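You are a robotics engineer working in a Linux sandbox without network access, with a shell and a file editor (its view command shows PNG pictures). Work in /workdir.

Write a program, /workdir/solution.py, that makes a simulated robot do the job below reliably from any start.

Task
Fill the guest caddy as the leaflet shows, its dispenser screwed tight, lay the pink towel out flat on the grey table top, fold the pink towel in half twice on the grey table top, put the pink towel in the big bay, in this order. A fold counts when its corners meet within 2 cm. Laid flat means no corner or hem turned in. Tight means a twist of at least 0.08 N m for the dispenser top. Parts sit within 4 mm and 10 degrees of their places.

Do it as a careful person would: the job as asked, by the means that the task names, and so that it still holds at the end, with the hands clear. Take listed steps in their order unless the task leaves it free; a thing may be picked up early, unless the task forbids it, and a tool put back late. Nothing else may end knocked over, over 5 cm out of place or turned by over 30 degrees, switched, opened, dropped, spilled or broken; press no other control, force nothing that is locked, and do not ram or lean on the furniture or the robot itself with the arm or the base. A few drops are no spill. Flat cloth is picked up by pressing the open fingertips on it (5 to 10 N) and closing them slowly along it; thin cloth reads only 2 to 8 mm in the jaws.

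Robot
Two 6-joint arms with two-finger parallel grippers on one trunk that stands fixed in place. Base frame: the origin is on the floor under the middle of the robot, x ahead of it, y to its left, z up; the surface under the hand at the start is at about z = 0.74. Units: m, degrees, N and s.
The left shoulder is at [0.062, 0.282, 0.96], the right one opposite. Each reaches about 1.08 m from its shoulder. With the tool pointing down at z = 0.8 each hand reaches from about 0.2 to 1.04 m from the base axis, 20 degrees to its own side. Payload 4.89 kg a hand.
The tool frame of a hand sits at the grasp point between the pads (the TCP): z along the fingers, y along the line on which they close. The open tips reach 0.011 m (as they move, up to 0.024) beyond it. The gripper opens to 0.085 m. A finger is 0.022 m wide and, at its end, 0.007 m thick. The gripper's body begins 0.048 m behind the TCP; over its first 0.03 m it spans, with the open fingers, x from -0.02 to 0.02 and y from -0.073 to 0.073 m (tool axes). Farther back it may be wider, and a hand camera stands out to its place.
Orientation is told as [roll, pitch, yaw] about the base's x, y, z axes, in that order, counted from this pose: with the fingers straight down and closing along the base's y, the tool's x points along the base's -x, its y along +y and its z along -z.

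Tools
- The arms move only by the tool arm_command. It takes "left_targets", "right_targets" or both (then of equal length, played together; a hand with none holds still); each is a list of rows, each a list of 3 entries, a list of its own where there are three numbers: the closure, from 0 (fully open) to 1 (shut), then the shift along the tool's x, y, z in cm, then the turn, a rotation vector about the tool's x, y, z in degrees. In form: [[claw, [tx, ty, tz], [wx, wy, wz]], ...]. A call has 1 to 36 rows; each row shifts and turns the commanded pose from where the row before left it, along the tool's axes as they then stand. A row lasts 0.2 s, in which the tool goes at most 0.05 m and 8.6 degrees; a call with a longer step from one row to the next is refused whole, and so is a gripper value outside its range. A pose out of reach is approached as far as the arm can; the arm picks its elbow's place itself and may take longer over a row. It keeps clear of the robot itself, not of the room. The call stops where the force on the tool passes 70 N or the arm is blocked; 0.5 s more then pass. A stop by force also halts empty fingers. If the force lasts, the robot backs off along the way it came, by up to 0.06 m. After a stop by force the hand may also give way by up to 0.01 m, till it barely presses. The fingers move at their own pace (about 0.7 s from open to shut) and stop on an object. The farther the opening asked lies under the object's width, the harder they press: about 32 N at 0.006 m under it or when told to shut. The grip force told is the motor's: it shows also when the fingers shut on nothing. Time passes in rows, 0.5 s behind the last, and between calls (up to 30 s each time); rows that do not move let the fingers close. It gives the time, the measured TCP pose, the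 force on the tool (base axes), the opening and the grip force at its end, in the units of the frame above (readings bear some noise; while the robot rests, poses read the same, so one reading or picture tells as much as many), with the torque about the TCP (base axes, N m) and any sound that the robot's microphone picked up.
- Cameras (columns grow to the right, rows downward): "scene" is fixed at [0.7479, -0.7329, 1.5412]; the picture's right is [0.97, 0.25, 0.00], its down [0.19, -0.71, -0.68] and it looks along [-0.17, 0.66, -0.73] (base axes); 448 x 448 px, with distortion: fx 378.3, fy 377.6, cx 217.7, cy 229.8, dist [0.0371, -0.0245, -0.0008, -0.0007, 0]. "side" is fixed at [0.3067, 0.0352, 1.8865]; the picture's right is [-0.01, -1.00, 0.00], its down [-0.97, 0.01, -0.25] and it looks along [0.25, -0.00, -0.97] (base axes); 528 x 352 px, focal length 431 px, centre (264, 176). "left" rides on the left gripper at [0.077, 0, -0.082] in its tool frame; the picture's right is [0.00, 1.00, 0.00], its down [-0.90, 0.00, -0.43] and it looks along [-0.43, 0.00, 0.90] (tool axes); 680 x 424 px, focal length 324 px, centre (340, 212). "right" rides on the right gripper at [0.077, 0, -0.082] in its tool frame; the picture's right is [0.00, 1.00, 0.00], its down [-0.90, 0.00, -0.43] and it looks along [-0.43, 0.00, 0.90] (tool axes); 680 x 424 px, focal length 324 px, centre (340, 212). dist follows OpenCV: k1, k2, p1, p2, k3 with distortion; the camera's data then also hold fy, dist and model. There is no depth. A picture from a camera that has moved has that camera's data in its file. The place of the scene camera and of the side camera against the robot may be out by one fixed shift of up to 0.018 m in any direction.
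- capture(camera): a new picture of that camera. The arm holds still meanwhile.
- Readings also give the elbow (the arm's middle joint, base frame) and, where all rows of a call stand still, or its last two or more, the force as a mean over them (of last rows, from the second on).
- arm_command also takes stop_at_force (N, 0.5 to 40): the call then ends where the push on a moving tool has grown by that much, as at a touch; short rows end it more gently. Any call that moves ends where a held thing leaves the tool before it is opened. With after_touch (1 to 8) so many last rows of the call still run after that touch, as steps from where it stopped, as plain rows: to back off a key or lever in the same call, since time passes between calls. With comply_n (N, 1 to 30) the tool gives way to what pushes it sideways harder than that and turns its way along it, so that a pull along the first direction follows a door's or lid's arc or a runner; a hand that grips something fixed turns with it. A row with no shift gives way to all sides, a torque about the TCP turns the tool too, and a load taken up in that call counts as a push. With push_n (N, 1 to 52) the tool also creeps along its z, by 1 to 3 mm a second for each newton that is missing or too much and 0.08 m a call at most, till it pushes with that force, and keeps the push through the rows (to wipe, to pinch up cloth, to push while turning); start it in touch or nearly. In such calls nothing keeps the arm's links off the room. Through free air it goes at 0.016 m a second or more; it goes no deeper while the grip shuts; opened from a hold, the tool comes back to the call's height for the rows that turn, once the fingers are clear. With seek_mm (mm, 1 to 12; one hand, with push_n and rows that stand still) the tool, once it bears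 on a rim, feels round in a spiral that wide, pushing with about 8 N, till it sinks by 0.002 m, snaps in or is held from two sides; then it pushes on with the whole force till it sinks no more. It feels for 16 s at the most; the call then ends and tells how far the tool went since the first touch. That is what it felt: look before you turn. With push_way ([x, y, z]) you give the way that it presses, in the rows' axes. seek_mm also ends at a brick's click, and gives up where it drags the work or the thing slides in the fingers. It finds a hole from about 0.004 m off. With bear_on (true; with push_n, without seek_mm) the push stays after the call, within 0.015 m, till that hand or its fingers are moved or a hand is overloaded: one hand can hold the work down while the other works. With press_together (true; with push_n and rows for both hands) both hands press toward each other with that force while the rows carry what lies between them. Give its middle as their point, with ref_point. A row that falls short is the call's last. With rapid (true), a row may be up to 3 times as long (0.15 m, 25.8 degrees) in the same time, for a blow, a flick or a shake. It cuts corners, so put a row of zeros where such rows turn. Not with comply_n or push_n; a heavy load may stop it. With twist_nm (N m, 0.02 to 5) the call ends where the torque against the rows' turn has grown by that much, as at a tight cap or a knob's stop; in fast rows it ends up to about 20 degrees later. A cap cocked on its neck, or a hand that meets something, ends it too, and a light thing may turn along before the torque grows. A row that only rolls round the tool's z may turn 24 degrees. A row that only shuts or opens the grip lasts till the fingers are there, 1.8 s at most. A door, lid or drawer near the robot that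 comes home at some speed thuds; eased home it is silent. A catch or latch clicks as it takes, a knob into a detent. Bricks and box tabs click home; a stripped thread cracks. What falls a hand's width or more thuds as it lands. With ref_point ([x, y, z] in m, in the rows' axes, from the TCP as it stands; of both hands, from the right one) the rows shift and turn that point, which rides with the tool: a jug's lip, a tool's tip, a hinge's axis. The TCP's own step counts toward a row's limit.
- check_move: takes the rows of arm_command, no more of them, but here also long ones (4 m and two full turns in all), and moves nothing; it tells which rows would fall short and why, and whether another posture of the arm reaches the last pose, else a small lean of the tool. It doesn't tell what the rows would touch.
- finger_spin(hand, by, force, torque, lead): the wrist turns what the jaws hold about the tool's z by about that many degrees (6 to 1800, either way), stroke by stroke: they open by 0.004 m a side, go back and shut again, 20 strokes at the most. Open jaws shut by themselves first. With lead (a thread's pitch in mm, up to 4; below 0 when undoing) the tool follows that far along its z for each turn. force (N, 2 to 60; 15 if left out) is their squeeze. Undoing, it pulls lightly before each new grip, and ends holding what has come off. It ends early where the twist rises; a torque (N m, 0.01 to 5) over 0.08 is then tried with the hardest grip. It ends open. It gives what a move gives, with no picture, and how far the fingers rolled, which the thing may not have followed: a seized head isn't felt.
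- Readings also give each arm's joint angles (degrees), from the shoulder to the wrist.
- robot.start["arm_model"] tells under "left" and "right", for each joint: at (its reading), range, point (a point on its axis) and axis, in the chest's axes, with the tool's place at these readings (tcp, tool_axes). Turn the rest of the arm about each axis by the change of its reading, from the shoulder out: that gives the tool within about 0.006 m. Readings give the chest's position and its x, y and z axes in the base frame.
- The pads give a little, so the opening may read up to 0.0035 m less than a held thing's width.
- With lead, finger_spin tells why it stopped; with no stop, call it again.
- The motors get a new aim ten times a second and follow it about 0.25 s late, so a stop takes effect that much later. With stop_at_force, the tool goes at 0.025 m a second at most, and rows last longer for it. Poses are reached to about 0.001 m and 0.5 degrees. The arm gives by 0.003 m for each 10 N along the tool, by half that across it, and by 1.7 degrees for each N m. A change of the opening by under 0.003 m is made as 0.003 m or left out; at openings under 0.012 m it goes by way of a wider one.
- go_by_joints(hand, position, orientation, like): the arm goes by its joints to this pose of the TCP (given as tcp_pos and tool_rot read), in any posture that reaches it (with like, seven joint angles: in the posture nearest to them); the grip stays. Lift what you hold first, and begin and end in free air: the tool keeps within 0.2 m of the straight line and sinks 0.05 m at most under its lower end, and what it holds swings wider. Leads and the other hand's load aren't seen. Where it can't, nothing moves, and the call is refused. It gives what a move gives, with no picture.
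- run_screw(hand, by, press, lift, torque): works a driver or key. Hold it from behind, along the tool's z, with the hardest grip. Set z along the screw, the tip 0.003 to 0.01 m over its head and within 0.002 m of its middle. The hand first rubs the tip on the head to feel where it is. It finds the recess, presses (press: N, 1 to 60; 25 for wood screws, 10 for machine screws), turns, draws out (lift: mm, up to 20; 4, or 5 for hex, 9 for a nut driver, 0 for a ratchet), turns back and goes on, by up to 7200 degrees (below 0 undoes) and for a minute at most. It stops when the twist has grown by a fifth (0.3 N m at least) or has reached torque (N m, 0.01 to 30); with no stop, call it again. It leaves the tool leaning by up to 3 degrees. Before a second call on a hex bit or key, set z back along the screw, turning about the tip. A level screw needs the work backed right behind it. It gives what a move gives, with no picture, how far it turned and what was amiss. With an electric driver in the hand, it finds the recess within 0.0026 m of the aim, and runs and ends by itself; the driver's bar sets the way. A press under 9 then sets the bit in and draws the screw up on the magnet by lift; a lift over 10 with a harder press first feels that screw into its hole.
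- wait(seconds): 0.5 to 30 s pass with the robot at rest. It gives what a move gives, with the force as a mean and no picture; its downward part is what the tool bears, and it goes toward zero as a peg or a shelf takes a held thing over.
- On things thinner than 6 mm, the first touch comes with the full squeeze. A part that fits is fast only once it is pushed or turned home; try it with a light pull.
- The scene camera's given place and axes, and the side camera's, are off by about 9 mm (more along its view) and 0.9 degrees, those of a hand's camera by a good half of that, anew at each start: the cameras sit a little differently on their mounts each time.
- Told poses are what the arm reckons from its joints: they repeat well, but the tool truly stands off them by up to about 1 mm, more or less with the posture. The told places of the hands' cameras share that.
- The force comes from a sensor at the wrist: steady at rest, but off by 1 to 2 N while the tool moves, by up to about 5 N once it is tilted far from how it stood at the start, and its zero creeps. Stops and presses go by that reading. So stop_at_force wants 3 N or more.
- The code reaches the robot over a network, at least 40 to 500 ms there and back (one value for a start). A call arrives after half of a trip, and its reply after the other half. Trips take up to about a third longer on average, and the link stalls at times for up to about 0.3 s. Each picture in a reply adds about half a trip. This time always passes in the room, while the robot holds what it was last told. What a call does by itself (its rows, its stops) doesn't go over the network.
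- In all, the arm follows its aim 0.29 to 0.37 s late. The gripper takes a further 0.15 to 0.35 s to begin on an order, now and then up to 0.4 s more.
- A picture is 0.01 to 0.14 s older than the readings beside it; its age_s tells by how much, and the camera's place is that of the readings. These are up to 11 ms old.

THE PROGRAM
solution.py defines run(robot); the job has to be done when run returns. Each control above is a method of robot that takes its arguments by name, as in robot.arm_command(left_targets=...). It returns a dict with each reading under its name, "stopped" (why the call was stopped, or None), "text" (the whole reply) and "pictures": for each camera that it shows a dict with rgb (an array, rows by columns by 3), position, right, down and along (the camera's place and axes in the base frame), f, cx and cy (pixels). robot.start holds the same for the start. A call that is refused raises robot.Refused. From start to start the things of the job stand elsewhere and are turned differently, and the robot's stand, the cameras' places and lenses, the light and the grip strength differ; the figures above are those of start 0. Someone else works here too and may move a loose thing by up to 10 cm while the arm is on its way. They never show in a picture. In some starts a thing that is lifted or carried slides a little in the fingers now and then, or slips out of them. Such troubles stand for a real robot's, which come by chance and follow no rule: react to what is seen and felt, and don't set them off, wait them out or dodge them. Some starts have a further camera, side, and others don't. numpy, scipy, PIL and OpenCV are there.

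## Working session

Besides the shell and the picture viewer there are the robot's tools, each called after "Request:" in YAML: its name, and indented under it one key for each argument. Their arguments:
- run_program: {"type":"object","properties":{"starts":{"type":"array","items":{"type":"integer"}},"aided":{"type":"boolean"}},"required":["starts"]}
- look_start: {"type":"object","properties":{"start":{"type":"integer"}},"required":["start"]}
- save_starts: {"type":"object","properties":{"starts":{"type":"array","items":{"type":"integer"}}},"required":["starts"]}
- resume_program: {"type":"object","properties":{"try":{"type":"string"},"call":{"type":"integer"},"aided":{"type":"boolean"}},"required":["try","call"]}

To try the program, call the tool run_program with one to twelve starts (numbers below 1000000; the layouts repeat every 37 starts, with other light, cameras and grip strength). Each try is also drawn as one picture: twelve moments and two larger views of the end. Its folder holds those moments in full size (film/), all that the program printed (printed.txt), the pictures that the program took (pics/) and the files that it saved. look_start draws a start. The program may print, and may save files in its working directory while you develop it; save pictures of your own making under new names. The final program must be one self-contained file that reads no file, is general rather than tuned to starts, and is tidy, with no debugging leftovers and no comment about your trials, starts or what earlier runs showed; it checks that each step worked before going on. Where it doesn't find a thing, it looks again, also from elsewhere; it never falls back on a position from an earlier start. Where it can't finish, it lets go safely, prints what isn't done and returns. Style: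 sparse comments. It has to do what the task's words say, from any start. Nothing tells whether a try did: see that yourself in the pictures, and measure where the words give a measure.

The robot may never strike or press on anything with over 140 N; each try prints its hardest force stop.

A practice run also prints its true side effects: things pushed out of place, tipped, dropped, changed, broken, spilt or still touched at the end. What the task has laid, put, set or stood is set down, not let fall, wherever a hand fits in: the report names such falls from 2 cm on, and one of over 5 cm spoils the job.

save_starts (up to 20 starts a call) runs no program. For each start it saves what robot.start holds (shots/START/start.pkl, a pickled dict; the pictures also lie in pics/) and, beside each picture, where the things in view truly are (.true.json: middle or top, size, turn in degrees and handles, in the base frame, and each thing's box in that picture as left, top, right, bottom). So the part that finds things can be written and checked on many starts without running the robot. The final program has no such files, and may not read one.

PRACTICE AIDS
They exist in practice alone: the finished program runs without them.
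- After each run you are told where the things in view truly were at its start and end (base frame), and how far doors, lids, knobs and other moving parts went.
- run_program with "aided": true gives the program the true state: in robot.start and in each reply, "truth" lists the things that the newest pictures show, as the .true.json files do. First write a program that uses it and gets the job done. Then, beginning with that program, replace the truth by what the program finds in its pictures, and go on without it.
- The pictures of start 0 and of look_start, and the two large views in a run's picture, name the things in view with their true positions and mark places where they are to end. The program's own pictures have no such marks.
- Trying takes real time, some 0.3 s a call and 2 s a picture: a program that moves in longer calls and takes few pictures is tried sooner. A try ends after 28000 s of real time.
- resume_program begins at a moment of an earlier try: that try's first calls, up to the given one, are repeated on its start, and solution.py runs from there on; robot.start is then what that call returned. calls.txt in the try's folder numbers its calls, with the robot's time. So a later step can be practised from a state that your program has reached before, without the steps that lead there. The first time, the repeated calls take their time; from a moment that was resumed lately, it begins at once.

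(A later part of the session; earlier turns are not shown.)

View /workdir/runs/038_start1114/film.png

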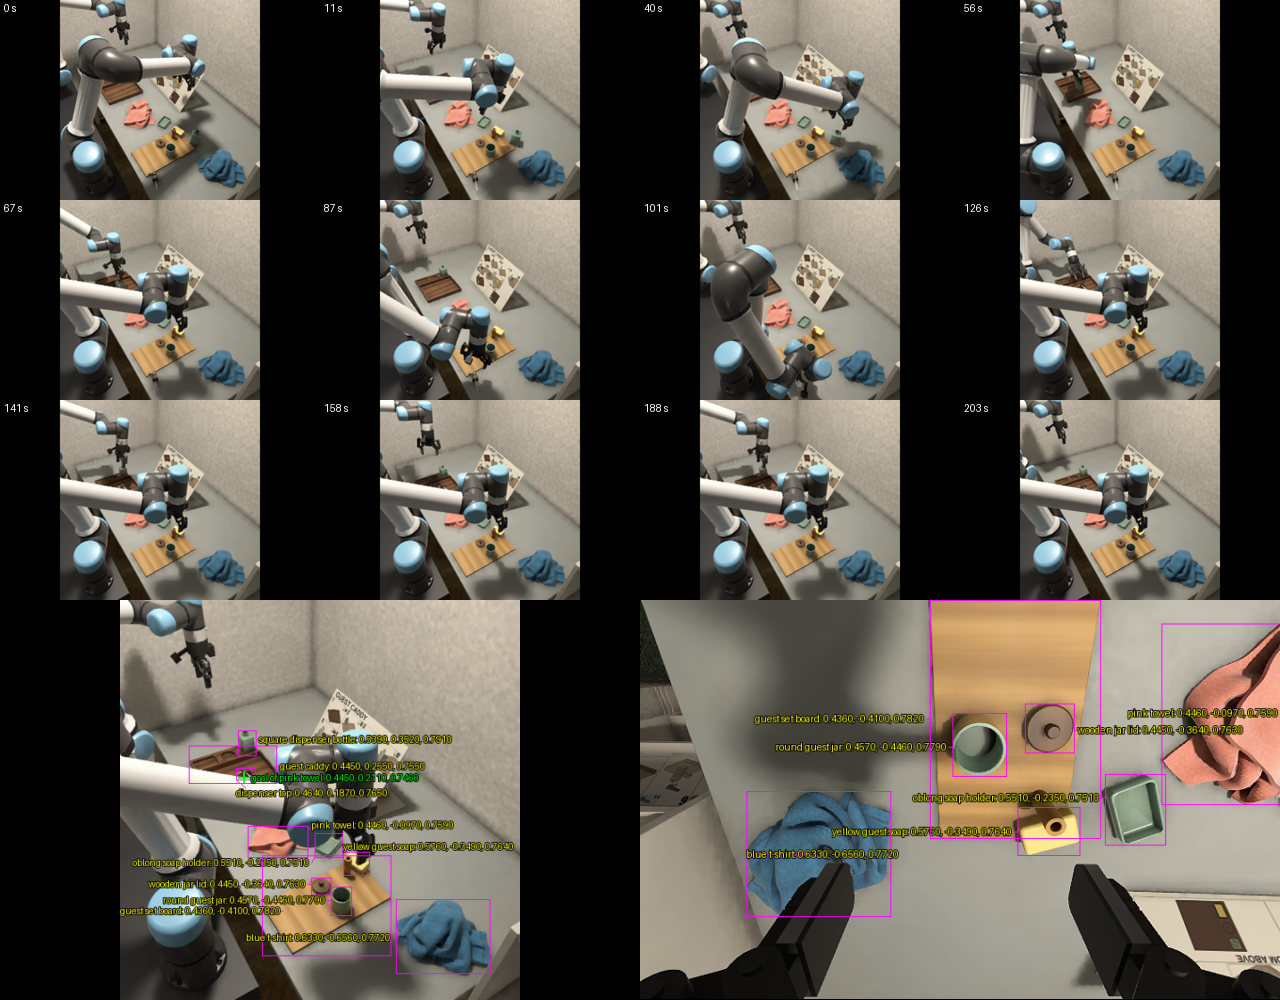

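View /workdir/runs/038_start1274/film.png

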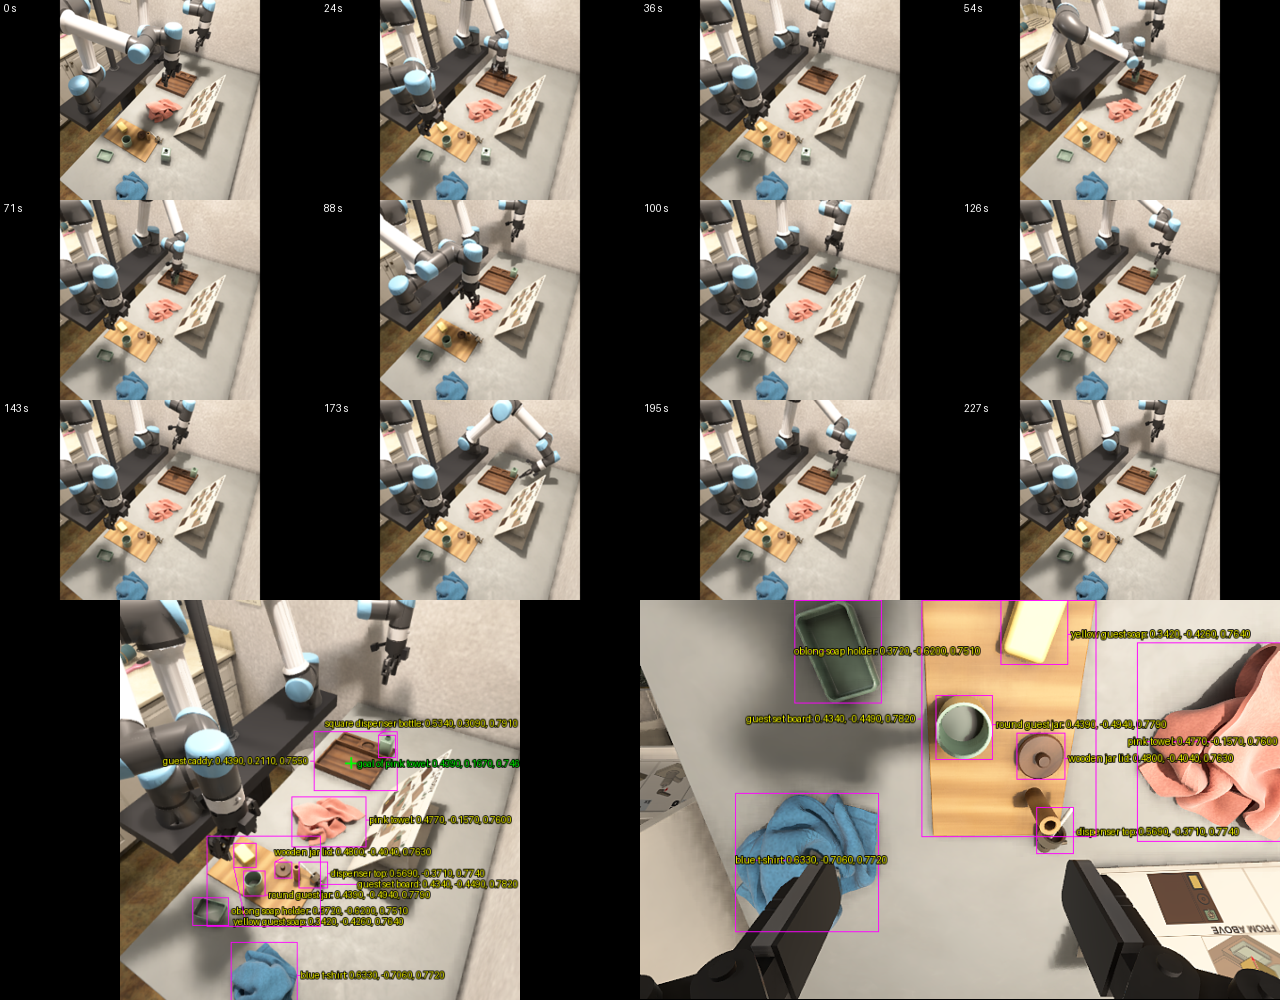

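```bash
cd /workdir; cat src/d_models.py src/d_search.py; cat tools/tr.py tools/build.sh src/a_dbg.py
```

```text
# Models stand on z = 0 with their long side along x. The pump's z = 0 is its collar's lower edge, x its spout.
WELL_Y, FLOOR = 0.0967, 0.006
WELL_X = {'bottle': 0.0944, 'jar': 0.0141, 'holder': -0.0769}
BAY_Y = -0.0442


def block(hx, hy, low, high, r=0.0, bevel=0.0, y=0.0):
    levels = [(low, bevel), (low + 0.3 * bevel, 0.3 * bevel), (low + bevel, 0),
              (high - bevel, 0), (high - 0.3 * bevel, 0.3 * bevel), (high, bevel)]
    return [frame(hx - d, hy - d, z, r and max(r - d, 0.0005), y=y) for z, d in (levels if bevel else levels[::5])]


def rod(radius, low, high, x=0.0, y=0.0, n=28):
    return [ring(radius, z, x, y, n) for z in (low, high)]


CADDY = Shape('wood', [block(0.13, 0.0958, 0, 0.0293, y=-0.0442), block(0.13, 0.046, 0, 0.0153, y=0.094)],
              [(frame(0.1235, 0.0893, 0.0293, y=-0.0442), 0),
               (frame(0.0265, 0.0265, 0.0153, x=WELL_X['bottle'], y=WELL_Y), 0),
               (ring(0.0285, 0.0153, WELL_X['jar'], WELL_Y), 0),
               (frame(0.0435, 0.0295, 0.0153, x=WELL_X['holder'], y=WELL_Y), 0)], 0.008)
WALLS = Shape('wood', [block(0.13, 0.046, 0, 0.0153, y=0.094), block(0.13, 0.14, 0, FLOOR)]
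              + [block(0.13, 0.0035, 0, 0.0293, y=y) for y in (-0.1365, 0.0481)]
              + [[p + (x, 0, 0) for p in block(0.0035, 0.0958, 0, 0.0293, y=-0.0442)] for x in (-0.1265, 0.1265)])
EASEL = Shape('metal', [[np.array([(x, y, z) for y in (-0.21, 0.21) for x, z in ((0, 0), (0.153, 0.265), (0.2, 0))])]])
BOARD = Shape('board', [block(0.16, 0.085, 0, 0.0085)], spacing=0.006)
POST = Shape('board', [rod(0.011, 0, 0.085, 0.1, 0.045, 12)])
SPOUT = Shape('metal', [[p @ rot([0, 90, 0]).T + [0, 0, 0.0377] for p in rod(0.0031, 0.009, 0.032, n=10)]], spacing=0.0015)
SHAPES = {
    'bottle': Shape('green', [block(0.025, 0.025, 0, 0.0797, 0.005, 0.005), rod(0.0119, 0.078, 0.091)],
                    [(ring(0.0119, 0.091), -1), (ring(0.0085, 0.091), 1)], trust=0.7),
    'pump': Shape('metal', [rod(0.0159, 0, 0.0167, n=20), rod(0.0041, 0.016, 0.032, n=10), rod(0.0096, 0.0315, 0.0428, n=16),
                            SPOUT.pieces, rod(0.0028, -0.0607, 0.001, n=10)], spacing=0.0025),
    'jar': Shape('green', [rod(0.027, 0, 0.06)], [(ring(0.027, 0.06), -1), (ring(0.0234, 0.06), 1)], trust=0.7),
    'lid': Shape('wood', [rod(0.0269, 0.0074, 0.0134), rod(0.0073, 0.0124, 0.029, n=16), rod(0.022, 0, 0.008)],
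                 [(ring(0.025, 0.0134), 0), (ring(0.0058, 0.029), 0)]),
    'holder': Shape('green', [block(0.0418, 0.0278, 0, 0.022, 0.0074)], [(frame(0.0388, 0.0248, 0.022, 0.0045), 1)]),
    'soap': Shape('yellow', [block(0.0353, 0.0214, 0, 0.03, 0.006, 0.005)]),
}
# The ways a part may lie: its turn from upright, and the yaw after which it looks the same.
RESTS = {
    'bottle': [((0, 0, 0), 90), ((0, 90, 0), 360)],
    'pump': [((103, 0, 0), 360), ((-103, 0, 0), 360)],
    'jar': [((0, 0, 0), 1), ((0, 90, 0), 360)],
    'lid': [((0, 0, 0), 1)],
    'holder': [((0, 0, 0), 180)],
    'soap': [((0, 0, 0), 180), ((90, 0, 0), 180)],
}

MIDDLE = {'bottle': 0.045, 'pump': 0.012, 'jar': 0.03, 'lid': 0.012, 'holder': 0.011, 'soap': 0.015}


def lattice(low, high, step):
    xs, ys = (np.arange(a, b + 1e-9, step) for a, b in zip(low, high))
    return np.dstack(np.meshgrid(xs, ys, indexing='ij'))


def colour_map(views, colour, cells, z):
    """The mean share of a colour that the views show at these places on the level z."""
    points = np.dstack([cells, np.full(cells.shape[:2], z)])
    total, weight = 0, 0.3
    for v in views:
        uv = v.project(points)
        w = sample(v.clear, uv) * ((v.eye[2] - z) / np.linalg.norm(points - v.eye, axis=2)) ** 4
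        total, weight = total + w * sample(v.colour(colour), uv), weight + w
    return np.float32(total / weight)


def peaks(heat, cells, apart, least, most):
    heat, found = heat.copy(), []
    while len(found) < most and heat.max() > least:
        found.append(cells[np.unravel_index(heat.argmax(), heat.shape)])
        heat[np.linalg.norm(cells - found[-1], axis=2) < apart] = 0
    return found


def best_views(views, p, n):
    """The views that show the place p and its surroundings best."""
    around = p + np.vstack([ring(0.04, n=8), ring(0.015, 0.03, n=4)])
    rated = [(v.sees(around).mean() ** 2 * unit(v.eye - p)[2] / norm(v.eye - p), k) for k, v in enumerate(views)]
    return [views[k] for rate, k in sorted(rated, reverse=True)[:n] if rate > 0.3]


def slide(shape, pose, views, shifts):
    """How well the model's edges and colour fit the pictures at each of these shifts."""
    total, count = np.zeros(len(shifts)), 30
    middle = pose(shape.middle)
    for v in views:
        _, uv, normals, kinds = shape.edges(v, pose)
        moves = v.project(middle + shifts) - v.project(middle)
        width, height = v.size
        base = np.rint(moves) @ [1, width]

        def look(image, places, layer=0):
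            index = (np.rint(places) @ [1, width] + layer * width * height)[None] + base[:, None]
            return image.take(index.astype(int), mode='clip').sum(axis=1)

        facing = np.rint(np.arctan2(normals[:, 1], normals[:, 0]) * 8 / np.pi) % 8
        uv_out, out = uv[kinds == 2], 3 * normals[kinds == 2]
        colour = v.colour(shape.colour)
        total += look(v.ridges(), uv, facing) + 0.5 * (look(colour, uv_out - out) - look(colour, uv_out + out))
        count += len(uv)
    return total / count


def guesses(name, spot, views, span=0.027):
    """Likely poses of a part near a spot, with their scores."""
    shape, found = SHAPES[name], []
    shifts = lattice((-span, -span), (span, span), 0.003).reshape(-1, 2) @ np.eye(2, 3)
    for turn, period in RESTS[name]:
        best = (0, None)
        for yaw in range(0, period, 10):
            R = rz(yaw) @ rot(turn)
            z = TABLE + 0.004 - (shape.points @ R[2]).min()
            pose = Pose(at(spot - R[:2, 2] * MIDDLE[name], z), R)
            scores = slide(shape, pose, views, shifts)
            if scores.max() > best[0]:
                best = (scores.max(), Pose(pose.p + shifts[scores.argmax()], R))
        if best[1]:
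            found.append(best)
    return found


def find_slab(views, shape, low, high):
    """The rough pose of the caddy or the board, from its colour."""
    cells = lattice(low, high, 0.005)
    share = colour_map(views, shape.colour, cells, TABLE + 0.7 * shape.high[2])
    best = (0.3, None)
    for yaw in range(-24, 25, 3):
        beyond = (np.abs(lattice((-0.22, -0.22), (0.22, 0.22), 0.005) @ rz(yaw)[:2, :2]) - shape.high[:2]).max(axis=2)
        inside, outside = (beyond < 0) & (beyond > -0.05), (beyond > 0) & (beyond < 0.025)
        heat = cv2.filter2D(share, -1, inside / inside.sum() - outside / outside.sum(), borderType=cv2.BORDER_CONSTANT)
        if heat.max() > best[0]:
            best = (heat.max(), Pose(at(cells[np.unravel_index(heat.argmax(), heat.shape)], TABLE), rz(yaw)))
    return best[1]


def find_leaflet(views, low, high):
    """The middle of the leaflet's foot, from the bright margin along its foot and sides."""
    feet = lattice(low, high, 0.006).reshape(-1, 2) @ np.eye(2, 3) + TABLE * UP
    slope = vec(0.5, 0, 0.866)
    edge = [(vec(0, y, 0), slope * 0.005, vec(-0.006, 0, 0)) for y in np.linspace(-0.19, 0.19, 12)]
    edge += [(slope * d + (0, s * 0.21, 0), vec(0, -s * 0.005, 0), vec(0, s * 0.007, 0))
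             for s in (-1, 1) for d in (0.02, 0.05, 0.08, 0.11)]
    pairs = np.array([(p + inward, p + outward) for p, inward, outward in edge])
    best = (0.25, None)
    for yaw in np.arange(-21, 22, 3):
        total, count = 0, 8
        for v in views:
            uv = v.project(feet[:, None, None] + pairs @ rz(yaw).T)
            light, seen = sample(v.light, uv), sample(v.clear, uv).min(axis=2)
            pale = sample(v.saturation, uv[:, :, 0]) < 0.15
            total = total + (seen * pale * ramp(light[..., 0] - light[..., 1], 0.02, 0.15)).sum(axis=1)
            count = count + 0.5 * seen.sum(axis=1) + 3
        scores = total / count
        if scores.max() > best[0]:
            best = (scores.max(), Pose(feet[scores.argmax()] - 0.005 * heading(yaw), rz(yaw)))
    return best[1]


def fit_leaning(pose, views, others):
    """Fit the lying pump, which leans in many ways, from several first poses."""
    shape, across = SHAPES['pump'], unit(np.cross(UP, pose.R[:, 2]))
    starts = [Pose(pose.p, rot(across * a) @ pose.R @ rz(b)) for a, b in ((0, 0), (-14, 0), (16, 0), (0, 20), (0, -20))]
    fits = [fit(shape, q, views, (7, 5, 4, 3, 2), (0.008, 0.008, 0.004, 8, 8, 10), others) for q in starts]
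    return max(fits, key=lambda q: support(shape, q, views, others) - 15 * max(0, TABLE - q(SPOUT.points)[:, 2].min()))


def fit_standing(pose, views, others):
    """Fit the pump on its bottle, whichever way its spout points; it may be cocked."""
    shape, loose, fits = SHAPES['pump'], (0.003, 0.003, 0.002, 3, 3, 8), []
    for start in [pose] + [Pose(pose.p + 0.003 * UP, rot(10 * heading(a)) @ rz(pose.yaw)) for a in range(0, 360, 45)]:
        rough = fit(shape, start, views, (8, 5, 3), loose, others)
        turned = [Pose(rough.p, rough.R @ rz(a)) for a in range(0, 360, 4)]
        rough = max(turned, key=lambda q: support(SPOUT, q, views) + 0.08 * (q is turned[0]))
        fine = fit(shape, rough, views, (4, 3, 2), loose, others)
        fits.append((support(shape, fine, views, others), fine))
        if fits[0][0] > 0.4:
            break
    return max(fits, key=lambda f: f[0])[1]


def fit_resting(name, pose, views, level, others):
    """Fit a part on the assumption that it rests on a level surface."""
    shape = SHAPES[name]
    for reaches in ((8, 6, 4), (3, 2)):
        if name == 'pump':
            R = rot(unit(np.cross(UP, pose.R[:, 2])) * (102.7 - pose.tilt)) @ pose.R
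            low = (shape.pieces[0] @ R[2]).min()
            axes, loose = np.c_[unit(at(R[:, 2], 0)), unit(np.cross(UP, R[:, 2])), UP], (0.005, 0.005, 0.0005, 2, 0.7, 6)
            rests = [rz(bearing(R[:, 2]) - 90) @ rot([-102.7, 0, 0]) @ rz(spin) for spin in (12, 168)]
            R = max(rests, key=lambda Q: support(SPOUT, Pose(pose.p, Q), views) + 0.1 * Q[:, 0] @ R[:, 0])
        else:
            k = np.abs(pose.R[2]).argmax()
            axis = pose.R[:, k] * np.sign(pose.R[2, k])
            R = rot(unit(np.cross(axis, UP)) * angle(axis, UP)) @ pose.R
            low = (shape.points @ R[2]).min()
            axes, loose = np.eye(3), (0.005, 0.005, 0.0005, 0.3, 0.3, 6)
        p = pose(0, 0, MIDDLE[name]) - R[:, 2] * MIDDLE[name]
        pose = fit(shape, Pose(at(p, level - low), R), views, reaches, loose, others, axes)
    return pose


def fit_held(name, pose, view):
    """Fit a part in the jaws, where it may have slid or swung."""
    shape, hand = SHAPES[name], view.hand
    pads, across = hand(0, 0, 0.012), hand.R[:, 1]
    starts = [pose] + [pose + d * unit(across * across[2] - UP) for d in (0.007, 0.014)]
    starts += [Pose(pads, rot(across * a)) @ (pose + -pads) for a in (12, -12) if name != 'lid']
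    loose = (0.003, 0.0005, 0.002, 0.7, 0.7 if name == 'lid' else 4, 0.7)
    fits = [fit(shape, q, [view], (10, 6, 4, 2), loose, axes=hand.R) for q in starts]
    return max(fits, key=lambda q: support(shape, q, [view]) + 0.07 * (q is fits[0]))
import json,glob,pickle
def truth(s):
    T={}
    for f in glob.glob(f'/workdir/shots/{s}/pics/*.true.json'):
        for t in json.load(open(f))['things']: T[t['name']]=t
    return T
#!/bin/sh
cd /workdir
if [ "$1" = final ]; then cat src/a_base.py src/[b-w]_*.py | grep -v '  #D$' > solution.py; else cat src/[a-w]_*.py $@ > solution.py; fi
python -m pyflakes solution.py 2>/dev/null | grep -v "multiple\|imported but" | head; python -m py_compile solution.py

import time, pickle
from scipy.spatial.transform import Rotation
T0 = time.time()
_LOG = open('log.txt', 'w')
TRUTH = {}
NOW = [0.0]
NAMES = {'bottle': 'square dispenser bottle', 'jar': 'round guest jar', 'lid': 'wooden jar lid', 'holder': 'oblong soap holder', 'soap': 'yellow guest soap', 'pump': 'dispenser top', 'caddy': 'guest caddy'}
def _f(x):
    if isinstance(x, np.ndarray): return str(np.round(x, 1 if np.abs(x).max() > 3 else 3).tolist()).replace(' ', '')
    return '%.3f' % x if isinstance(x, (float, np.floating)) else x
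def log(*a):
    print('%4.0f' % NOW[0], *[_f(x) for x in a], file=_LOG, flush=True)
def show(B, tag, h, goal=None):
    NOW[0] = B.reply['time_s']
    log(tag, h.side[0], h.p if goal is None else 'off ' + str(((h.p - goal) * 1000).round(1)), 'yaw %.0f' % yaw_of(h.R), 'F', h.force.round(1), 'gap %.1f' % (h.gap * 1000), (B.reply['stopped'] or '')[:160])
_N = [0]
def keep(job, hand, reply):
    NOW[0] = job.body.reply['time_s']
    t = {t['name']: t for t in reply.get('truth', [])}
    TRUTH.clear(); TRUTH.update(t)
    p = dict(reply['pictures'][hand.side]); p['png'] = cv2.imencode('.png', p.pop('rgb'))[1]
    p.update(tag=_N[0], cam=hand.side, truth=t, tool=(hand.p, hand.R, hand.gap), time=NOW[0], fix=(hand.mount['fix'].p, hand.mount['fix'].R, hand.mount.get('grey')),
             parts={n: (q.p, q.R) for n, q in list(job.room.parts.items()) + [(k, getattr(job.room, k)) for k in ('caddy', 'board', 'leaflet')] if q})
    with open('views.pkl', 'ab') as f: pickle.dump(p, f)
    log('pic', _N[0], hand.side[0]); _N[0] += 1
def err(name, pose):
    t = TRUTH.get(NAMES[name])
    if not t: return ''
    s = CADDY if name == 'caddy' else SHAPES[name]
    return 'err %s tilt %.0f/%s' % (((pose((s.low + s.high) / 2) - t['centre']) * 1000).round(1), pose.tilt, t['tilt'])
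V = {}
def towel_truth(tag=''):
    t = TRUTH.get('pink towel')
    if t:
        c = np.array(t['own_corners'])
        log('  T' + tag, c, t['lies_open'], t['top_z'], 'sides', np.array([norm(c[i] - c[(i + 1) % 4]) for i in range(4)]))
def towel_log(o):
    towel_truth()
    pose, half = o.box()
    log('  O', pose.p[:2], '%.1f' % pose.yaw, 2 * half, 'area %.3f' % o.share, 'whole' if o.whole else 'cut', 'FLAT' if o.is_flat() else '', ' '.join('%s:%.1f' % (_f(c.tip[:2]), c.fault) for c in o.corners if c.fault < 3))
def peek(job):
    r = job.robot.capture(camera='scene')
    TRUTH.clear(); TRUTH.update({t['name']: t for t in r.get('truth', [])}); towel_truth('p')
def keep_start(robot):
    pickle.dump({k: v for k, v in robot.start.items() if k not in ('pictures', 'truth', 'text')}, open('start.pkl', 'wb'))
def which(p):
    t = TRUTH.get('pink towel')
    if not t: return -2
    d = np.linalg.norm((np.array(t['own_corners']) - p)[:, :2], axis=1)
    return d.argmin() if d.min() < 0.02 else -1
def true_corners(corner):
    t = TRUTH.get('pink towel')
    if not t: return ''
    c = np.array(t['own_corners']); D = np.linalg.norm((c[:, None] - c[None])[..., :2], axis=2) * 1000
    return 'TRUE adj %.0f max %.0f %s' % (max(D[i, i - 1] for i in range(4)), D.max(), _f((corner.inverse()(c[np.argsort(c[:, 2])])[:, :2] * 1000).round()))
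def attempt(left): pass
```

```bash
cd /workdir; cat src/b_arm.py src/g_outline.py; tail -n 25 runs/038_start1274/calls.txt | cut -c1-250
```

```text
FELL_SHORT = 'it fell short'


def tip_reach(gap):
    """How far the finger tips stand beyond the TCP at an opening."""
    return float(np.interp(gap, [0, 0.021, 0.0425, 0.059, 0.072, 0.0852], [0.0244, 0.0246, 0.0227, 0.0193, 0.016, 0.0114]))


def claw_for(gap):
    return float(np.clip(1 - gap / 0.0852, 0, 1))


def distance(a, b):
    """The free distance between two sets of balls."""
    return (np.linalg.norm(a[:, None, :3] - b[:, :3], axis=2) - a[:, 3:] - b[:, 3]).min()


class Hand:
    """Latest readings and the kinematics of one arm."""

    def __init__(self, side, start):
        self.side = side
        self.sign = 1 if side == 'left' else -1
        self.claw, self.held, self.bite, self.table_y = 0.0, None, None, 0.0
        self.mount = {'fix': Pose([0, 0, 0]), 'known': False}
        model = start['arm_model'][side]
        chest, axes = vec(*start['chest position']), np.array(start['chest axes']).T
        used = [k for k, a in enumerate(model['axis']) if norm(a) > 0.5]
        self.used = used
        self.q0 = np.array(model['at'])[used]
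        self.limits = np.array(model['range'])[used]
        self.points = np.array(model['point'])[used] @ axes.T + chest
        self.axes = np.array([unit(axes @ model['axis'][k]) for k in used])
        self.read(start)
        self.p0, self.R0 = self.p, self.R

    def read(self, reply):
        s = self.side
        roll, pitch, yaw = reply[s + '_tool_rot']
        self.p, self.R = vec(*reply[s + '_tcp_pos']), tool(yaw, pitch, roll)
        self.force = vec(*reply.get(s + '_mean force', reply[s + '_ft_force']))
        self.torque = vec(*reply[s + '_torque'])
        self.gap = reply[s + '_finger_gap']
        self.q = np.array(reply[s + '_joint angles'])[self.used]

    @property
    def pose(self):
        return Pose(self.p, self.R)

    def chain(self, q):
        R, t = np.eye(3), np.zeros(3)
        points, axes = [], []
        for a, c, dq in zip(self.axes, self.points, q - self.q0):
            points.append(R @ c + t)
            axes.append(R @ a)
            J = rot(a * dq)
            R, t = R @ J, R @ (c - J @ c) + t
        return R @ self.p0 + t, R @ self.R0, np.array(points), np.array(axes)

    def swing(self, p):
        return bearing(p - self.points[0]) - bearing(self.p0 - self.points[0])

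    @functools.lru_cache(64)
    def solve(self, pose):
        """The joint angles and the joints' places for a pose, or None."""
        q = self.q0.copy()
        swing = self.swing(pose(0, 0, -0.24))
        q[0] += swing * self.axes[0, 2]
        q[5] = wrap(q[5] + (yaw_of(pose.R) - yaw_of(self.R0) - swing) * self.axes[5, 2])
        for _ in range(14):
            p, R, points, axes = self.chain(q)
            e = np.hstack([pose.p - p, 0.3 * np.radians(rotvec(pose.R @ R.T))])
            if norm(e) < 1e-3:
                return q, points
            J = np.hstack([np.cross(axes, p - points), 0.3 * axes]).T
            dq = np.degrees(J.T @ np.linalg.solve(J @ J.T + 1e-4 * np.eye(6), e))
            q += dq * min(1, 25 / (np.abs(dq).max() + 1e-9))
        return None

    def reaches(self, pose):
        """Whether the arm takes this pose with ease, its wrist clear of the trunk, the table and what may stand at its ends."""
        solved = self.solve(pose)
        if not solved or pose.p[0] < 0.22:
            return False
        q, points = solved
        return bool((q > self.limits[:, 0] + 6).all() and (q < self.limits[:, 1] - 6).all() and q[2] > 20
                    and abs(q[4] - 90) < 68 and points[3, 2] > TABLE + 0.09 and norm((points[5] - points[0])[:2]) > 0.225
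                    and np.abs(points[3:, 1] - self.table_y).max() < 0.66)

    def balls(self, pose):
        """Balls (x, y, z, radius) that cover the hand and the arm at a pose."""
        balls = [(*pose(p), r) for *p, r in ((0, 0, -0.24, 0.06), (0, 0, -0.16, 0.05), (0, -0.035, -0.075, 0.04), (0, 0.035, -0.075, 0.04),
                                             (0.075, 0, -0.087, 0.035), (0, 0, -0.01, 0.035))]
        solved = self.solve(pose)
        if solved:
            base, shoulder, elbow, first, second = solved[1][:5]
            balls += [(*p, 0.06) for p in (second, first, 0.75 * first + 0.25 * elbow, 0.5 * (first + elbow))]
            balls += [(*(shoulder + t * (elbow - base)), 0.04) for t in np.linspace(0, 1, 8)]
        return np.array(balls)

    def eased(self, p, R, axis=None):
        """These tool axes, leaned as little as the arm needs to reach p."""
        if axis is None:
            axis = unit(np.cross(UP, p - self.points[0]))
        for lean in (0, 12, -12, 24, -24, 36, -36, 48, -48):
            if self.reaches(Pose(p, rot(axis * lean) @ R)):
                return rot(axis * lean) @ R
        raise Failed('a pose is out of reach')

    def sweep(self, start, goal, shares):
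        """Poses between two others, turning the way round that the wrist allows."""
        yaws = [wrap(yaw_of(q.R) - self.swing(q.p)) + self.swing(q.p) for q in (start, goal)]
        ends = [rz(-y) @ q.R for y, q in zip(yaws, (start, goal))]
        spin = rotvec(ends[1] @ ends[0].T)
        return [Pose(start.p + t * (goal.p - start.p), rz(yaws[0] + t * (yaws[1] - yaws[0])) @ rot(t * spin) @ ends[0]) for t in shares]


class Body:
    """Both arms: turns lists of way points (position, axes, claw) into rows."""

    def __init__(self, robot):
        self.robot = robot
        self.left, self.right = Hand('left', robot.start), Hand('right', robot.start)
        self.reply = robot.start

    def call(self, name, **args):
        try:
            self.reply = getattr(self.robot, name)(**args)
        except self.robot.Refused as refusal:
            raise Failed(f'the robot refused ({refusal})') from None
        self.left.read(self.reply)
        self.right.read(self.reply)
        return self.reply

    def apart(self, poses):
        """The free distance between the arms; a hand without a pose stands where it is."""
        return distance(*(h.balls(poses.get(h, h.pose)) for h in (self.left, self.right)))

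    def rows(self, paths, step, turn):
        state = {h: (h.p, h.R, h.claw) for h in paths}
        rows = {h: [] for h in paths}
        for k in range(len(next(iter(paths.values())))):
            legs, n = {}, 1
            for h, path in paths.items():
                p, R, claw = state[h]
                goal = tuple(path[k]) + (None,) * (3 - len(path[k]))
                state[h] = tuple(old if new is None else new for old, new in zip(state[h], goal))
                legs[h] = (state[h][0] - p, R, rotvec(R.T @ state[h][1]))
                n = max(n, math.ceil(norm(legs[h][0]) / step), math.ceil(norm(legs[h][2]) / turn))
            for h, (shift, R, spin) in legs.items():
                for _ in range(n):
                    rows[h].append([float(state[h][2]), (R.T @ shift * 100 / n).tolist(), (spin / n).tolist()])
                    R = R @ rot(spin / n)
        return rows

    def play(self, paths, step=0.048, turn=8.4, **options):
        """Run way points for one or both hands; returns why it stopped, or None."""
        rows = self.rows(paths, step, turn)
        poses = {h: h.pose for h in paths}
        least = min(0.008, self.apart(poses) - 0.012)
        for k, row in enumerate(zip(*rows.values())):
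            poses = {h: q @ Pose(vec(*r[1]) / 100, rot(r[2])) for (h, q), r in zip(poses.items(), row)}
            if (len(rows[next(iter(rows))]) - k) % 2 and self.apart(poses) < least:
                raise Failed('the arms would meet')
        for k in range(0, len(next(iter(rows.values()))), 36):
            part = {h.side + '_targets': r[k:k + 36] for h, r in rows.items()}
            reply = self.call('arm_command', **part, **options)
            for h, r in rows.items():
                h.claw = r[k:k + 36][-1][0]
            if reply['stopped']:
                return reply['stopped']
        if not options and any(norm(h.p - q.p) > 0.03 for h, q in poses.items()):
            log('SHORT', [(h.p - q.p).round(3) for h, q in poses.items()], reply['text'][:900])  #D
            return FELL_SHORT
        return None

    def go(self, hand, *path, **options):
        return self.play({hand: path}, **options)

    def roll(self, hand, by, rate, **options):
        """Turn the wrist clockwise, by at most this rate in a row; returns why it stopped, or None."""
        n = math.ceil(abs(by) / rate)
        rows = [[hand.claw, [0, 0, 0], [0, 0, by / n]]] * n
        return self.call('arm_command', **{hand.side + '_targets': rows}, **options)['stopped']


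LONG, SHORT = 0.412, 0.27
CLOTH = TABLE + 0.003


def crossing(p, a, q, b):
    return p + a * np.linalg.lstsq(np.c_[a, -b], q - p, rcond=None)[0][0]


class Corner:
    def __init__(self, tip, inward, fault):
        self.tip, self.inward, self.fault = tip, inward, fault


class Outline:
    """The towel's border in one picture, taken to lie on the level z."""

    def __init__(self, view, z, around, radius):
        self.view = view
        places = view.ground(np.dstack(np.meshgrid(*map(np.arange, view.size))), z)
        mask = np.uint8((view.colour('pink') * view.clear > 0.5) & (np.linalg.norm(places[..., :2] - around[:2], axis=2) < radius))
        mask = cv2.morphologyEx(cv2.medianBlur(mask, 3), cv2.MORPH_CLOSE, np.ones((3, 3), np.uint8))
        blobs = [b for b in cv2.findContours(mask, cv2.RETR_EXTERNAL, cv2.CHAIN_APPROX_NONE)[0] if cv2.contourArea(b) > 600]
        if not blobs:
            raise Failed('the towel is not to be seen')
        loop = view.ground(gaussian_filter1d(max(blobs, key=cv2.contourArea)[:, 0].astype(float), 1.2, axis=0, mode='wrap'), z)
        area = np.cross(loop, np.roll(loop, -1, axis=0))[:, 2].sum() / 2
        self.points = resample(loop if area > 0 else loop[::-1], 0.002)[0]
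        self.share, self.middle = abs(area) / (LONG * SHORT), self.points.mean(axis=0)
        self.real = sample(cv2.erode(view.clear, np.ones((7, 7), np.uint8)), view.project(self.points)) > 0.9
        self.whole = self.real.mean() > 0.98
        behind, ahead = (np.roll(self.points, n, axis=0) - self.points for n in (10, -10))
        inner = np.degrees(np.arctan2(np.cross(ahead, behind)[:, 2], (ahead * behind).sum(axis=1))) % 360
        sharpest = (inner < 135) & (inner == minimum_filter1d(inner, 21, mode='wrap'))
        self.corners = [self.corner(k) for k in np.flatnonzero(sharpest & (minimum_filter1d(self.real, 15, mode='wrap') > 0))]

    def corner(self, k):
        """The corner at a border point; its fault tells how unlike a corner of the hem it looks."""
        lines, crooked = [], 0
        for s in (1, -1):
            arm = self.points.take(k + s * np.arange(3, 20), axis=0, mode='wrap')
            middle = arm.mean(axis=0)
            _, sizes, axes = np.linalg.svd(arm - middle)
            lines.append((middle, axes[0] * np.sign(axes[0] @ (arm[-1] - arm[0]))))
            crooked += sizes[1] / 4
        (p, a), (q, b) = lines
        meet = crossing(p, a, q, b)
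        blunt = norm(meet - self.points[k])
        inward = unit(np.cross(UP, a - b) + a + b)
        return Corner(meet if blunt < 0.005 else self.points[k], inward, abs(angle(a, b) - 90) / 20 + blunt / 0.006 + crooked / 0.002)

    def awkwardness(self, corner, way):
        """Low for a clean corner that stands out from the heap, if possible this way."""
        return corner.fault + angle(corner.inward, self.middle - corner.tip) / 45 - (corner.tip - self.middle) @ way / 0.08

    def tip(self, way):
        """The corner that stands out farthest this way."""
        k = np.where(self.real, self.points @ way, -9).argmax()
        near = [c for c in self.corners if norm(c.tip - self.points[k]) < 0.02]
        return min(near, key=lambda c: c.fault) if near else self.corner(k)

    def seam(self, start, way):
        """How clearly an edge runs on over the cloth from a place, about this way."""
        along, across = np.arange(0.012, 0.075, 0.002)[:, None, None], np.arange(-0.012, 0.0121, 0.001)[:, None]
        best = 0
        for turn in range(-14, 15, 2):
            d = rz(turn) @ way
            light = sample(self.view.light, self.view.project(start + along * d + across * np.cross(UP, d)))
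            sharp = light - gaussian_filter1d(light, 3, axis=1)
            best = max(best, np.abs(np.median(sharp, axis=0))[5:-5].max())
        return best

    def near(self, corner, turn):
        """Of the border near a pose, the point that stands out farthest at this bearing from its x."""
        points = self.points[self.real & (np.linalg.norm((self.points - corner.p)[:, :2], axis=1) < 0.07)]
        if len(points) < 20:
            raise Failed('the towel has been moved')
        return points[(points @ (corner.R @ heading(turn))).argmax()]

    def hem(self, corner, across, along):
        """The innermost edge on the cloth behind a corner, which faces the way across; returns a point on it and its direction."""
        xs, ys = np.arange(-0.09, 0.0061, 0.0005)[:, None], -np.arange(0.014, 0.061, 0.0015)[:, None, None]
        ways, edges = [along + slope * across for slope in np.arange(-0.24, 0.25, 0.03)], []
        for way in ways:
            light = sample(self.view.light, self.view.project(corner + xs * across + ys * way + 0.006 * UP))
            steps = np.median(gaussian_filter1d(light, 1.2, axis=1, order=1), axis=0)
            edges.append(np.abs(steps - median_filter(steps, 21)))
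        edge = np.max(edges, axis=0)
        self.dbg = edge  #D
        k = next((k for k in range(50, len(xs)) if 0.016 + 2 * min(np.median(edge[:60]), 0.008) < edge[k] == edge[k - 7:k + 8].max()), len(xs) - 13)
        return corner + xs[k] * across, ways[np.argmax(edges, axis=0)[k]]

    def stack(self, corner):
        """Of the layers' corners near this one (x across the hems, y across the side): the uppermost, the foremost, the outermost."""
        x, y, _ = corner.R.T
        front, side = self.near(corner, 17), self.near(corner, 81)
        p, a = self.hem(front + (side - front) @ y * y, x, y)
        q, b = self.hem(p, y, x)
        return crossing(p, a, q, b) - 0.0015 * y, front - 0.001 * (x + y), side - 0.0015 * y

    def flaps(self, middle):
        """Of the towel doubled along its diagonal, the corners that point away from the robot."""
        return [c for c in self.corners if c.inward[0] < -0.6 and c.fault < 3 and c.tip[0] > middle[0] - 0.06]

    def right_flap_on_top(self, middle):
        """Which of the two flaps lies uppermost."""
        right, left, shown = self.tip(heading(-25)), self.tip(heading(25)), self.flaps(middle)
        between = self.points[(self.points[:, 1] > right.tip[1]) & (self.points[:, 1] < left.tip[1]) & self.real
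                              & (self.points[:, 0] > min(left.tip[0], right.tip[0]) - 0.09)]
        if len(shown) == 1 or len(between) < 15:
            return (shown[0] if shown else right).tip[1] < middle[1]
        notch = between[((between - right.tip) @ np.cross(left.tip - right.tip, UP)).argmin()]
        return self.seam(notch, unit(notch - right.tip)) > self.seam(notch, unit(notch - left.tip))

    def box(self):
        """The enclosing rectangle: its pose, with x away from the robot, and its half sizes."""
        centre, size, turn = cv2.minAreaRect(np.float32(self.points[:, :2]))
        yaw = wrap(turn, 90)
        return Pose(at(centre, self.middle[2]), rz(yaw)), vec(*size[::1 if round((turn - yaw) / 90) % 2 == 0 else -1]) / 2

    def four(self):
        """The corners nearest to those of the rectangle: far left, near left, near right, far right."""
        pose, half = self.box()
        return [self.tip(pose.R @ unit(np.sign(p))) for p in frame(*half)]

    def is_flat(self):
        corners = self.four()
        tips = np.array([c.tip for c in corners])
        sides = np.linalg.norm(tips - np.roll(tips, -1, axis=0), axis=1) / (SHORT, LONG, SHORT, LONG)
        return (self.whole and (np.abs(sides - 1) < (0.04, 0.055) * 2).all() and max(c.fault for c in corners) < 2.2 and self.share > 0.99)

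    def is_oblong(self, least, most):
        """Whether it fills a rectangle of a size between these."""
        size = 2 * self.box()[1]
        return self.whole and (size > least).all() and (size < most).all() and self.share * LONG * SHORT > 0.905 * size.prod()
101 189.2 s arm_command
102 189.3 s capture
103 191.8 s arm_command
104 191.9 s capture
105 194.6 s arm_command
106 194.7 s capture
107 197.2 s arm_command
108 199.0 s arm_command
109 199.2 s capture
110 203.2 s arm_command
111 203.5 s capture
112 205.2 s arm_command
113 207.6 s arm_command
114 209.6 s arm_command
115 213.4 s arm_command
116 213.5 s capture
117 216.0 s arm_command
118 216.2 s capture
119 218.7 s arm_command
120 218.8 s capture
121 220.8 s arm_command
122 222.6 s arm_command
123 222.7 s capture
124 224.7 s arm_command
125 227.1 s arm_command
```

Request:
save_starts:
  starts: [1274,1114]

```text
shots/1274: start.pkl, pics/000_scene.true.json, pics/000_right.true.json, pics/000_left.true.json, pics/000_side.true.json
shots/1114: start.pkl, pics/000_scene.true.json, pics/000_right.true.json, pics/000_left.true.json, pics/000_side.true.json
```

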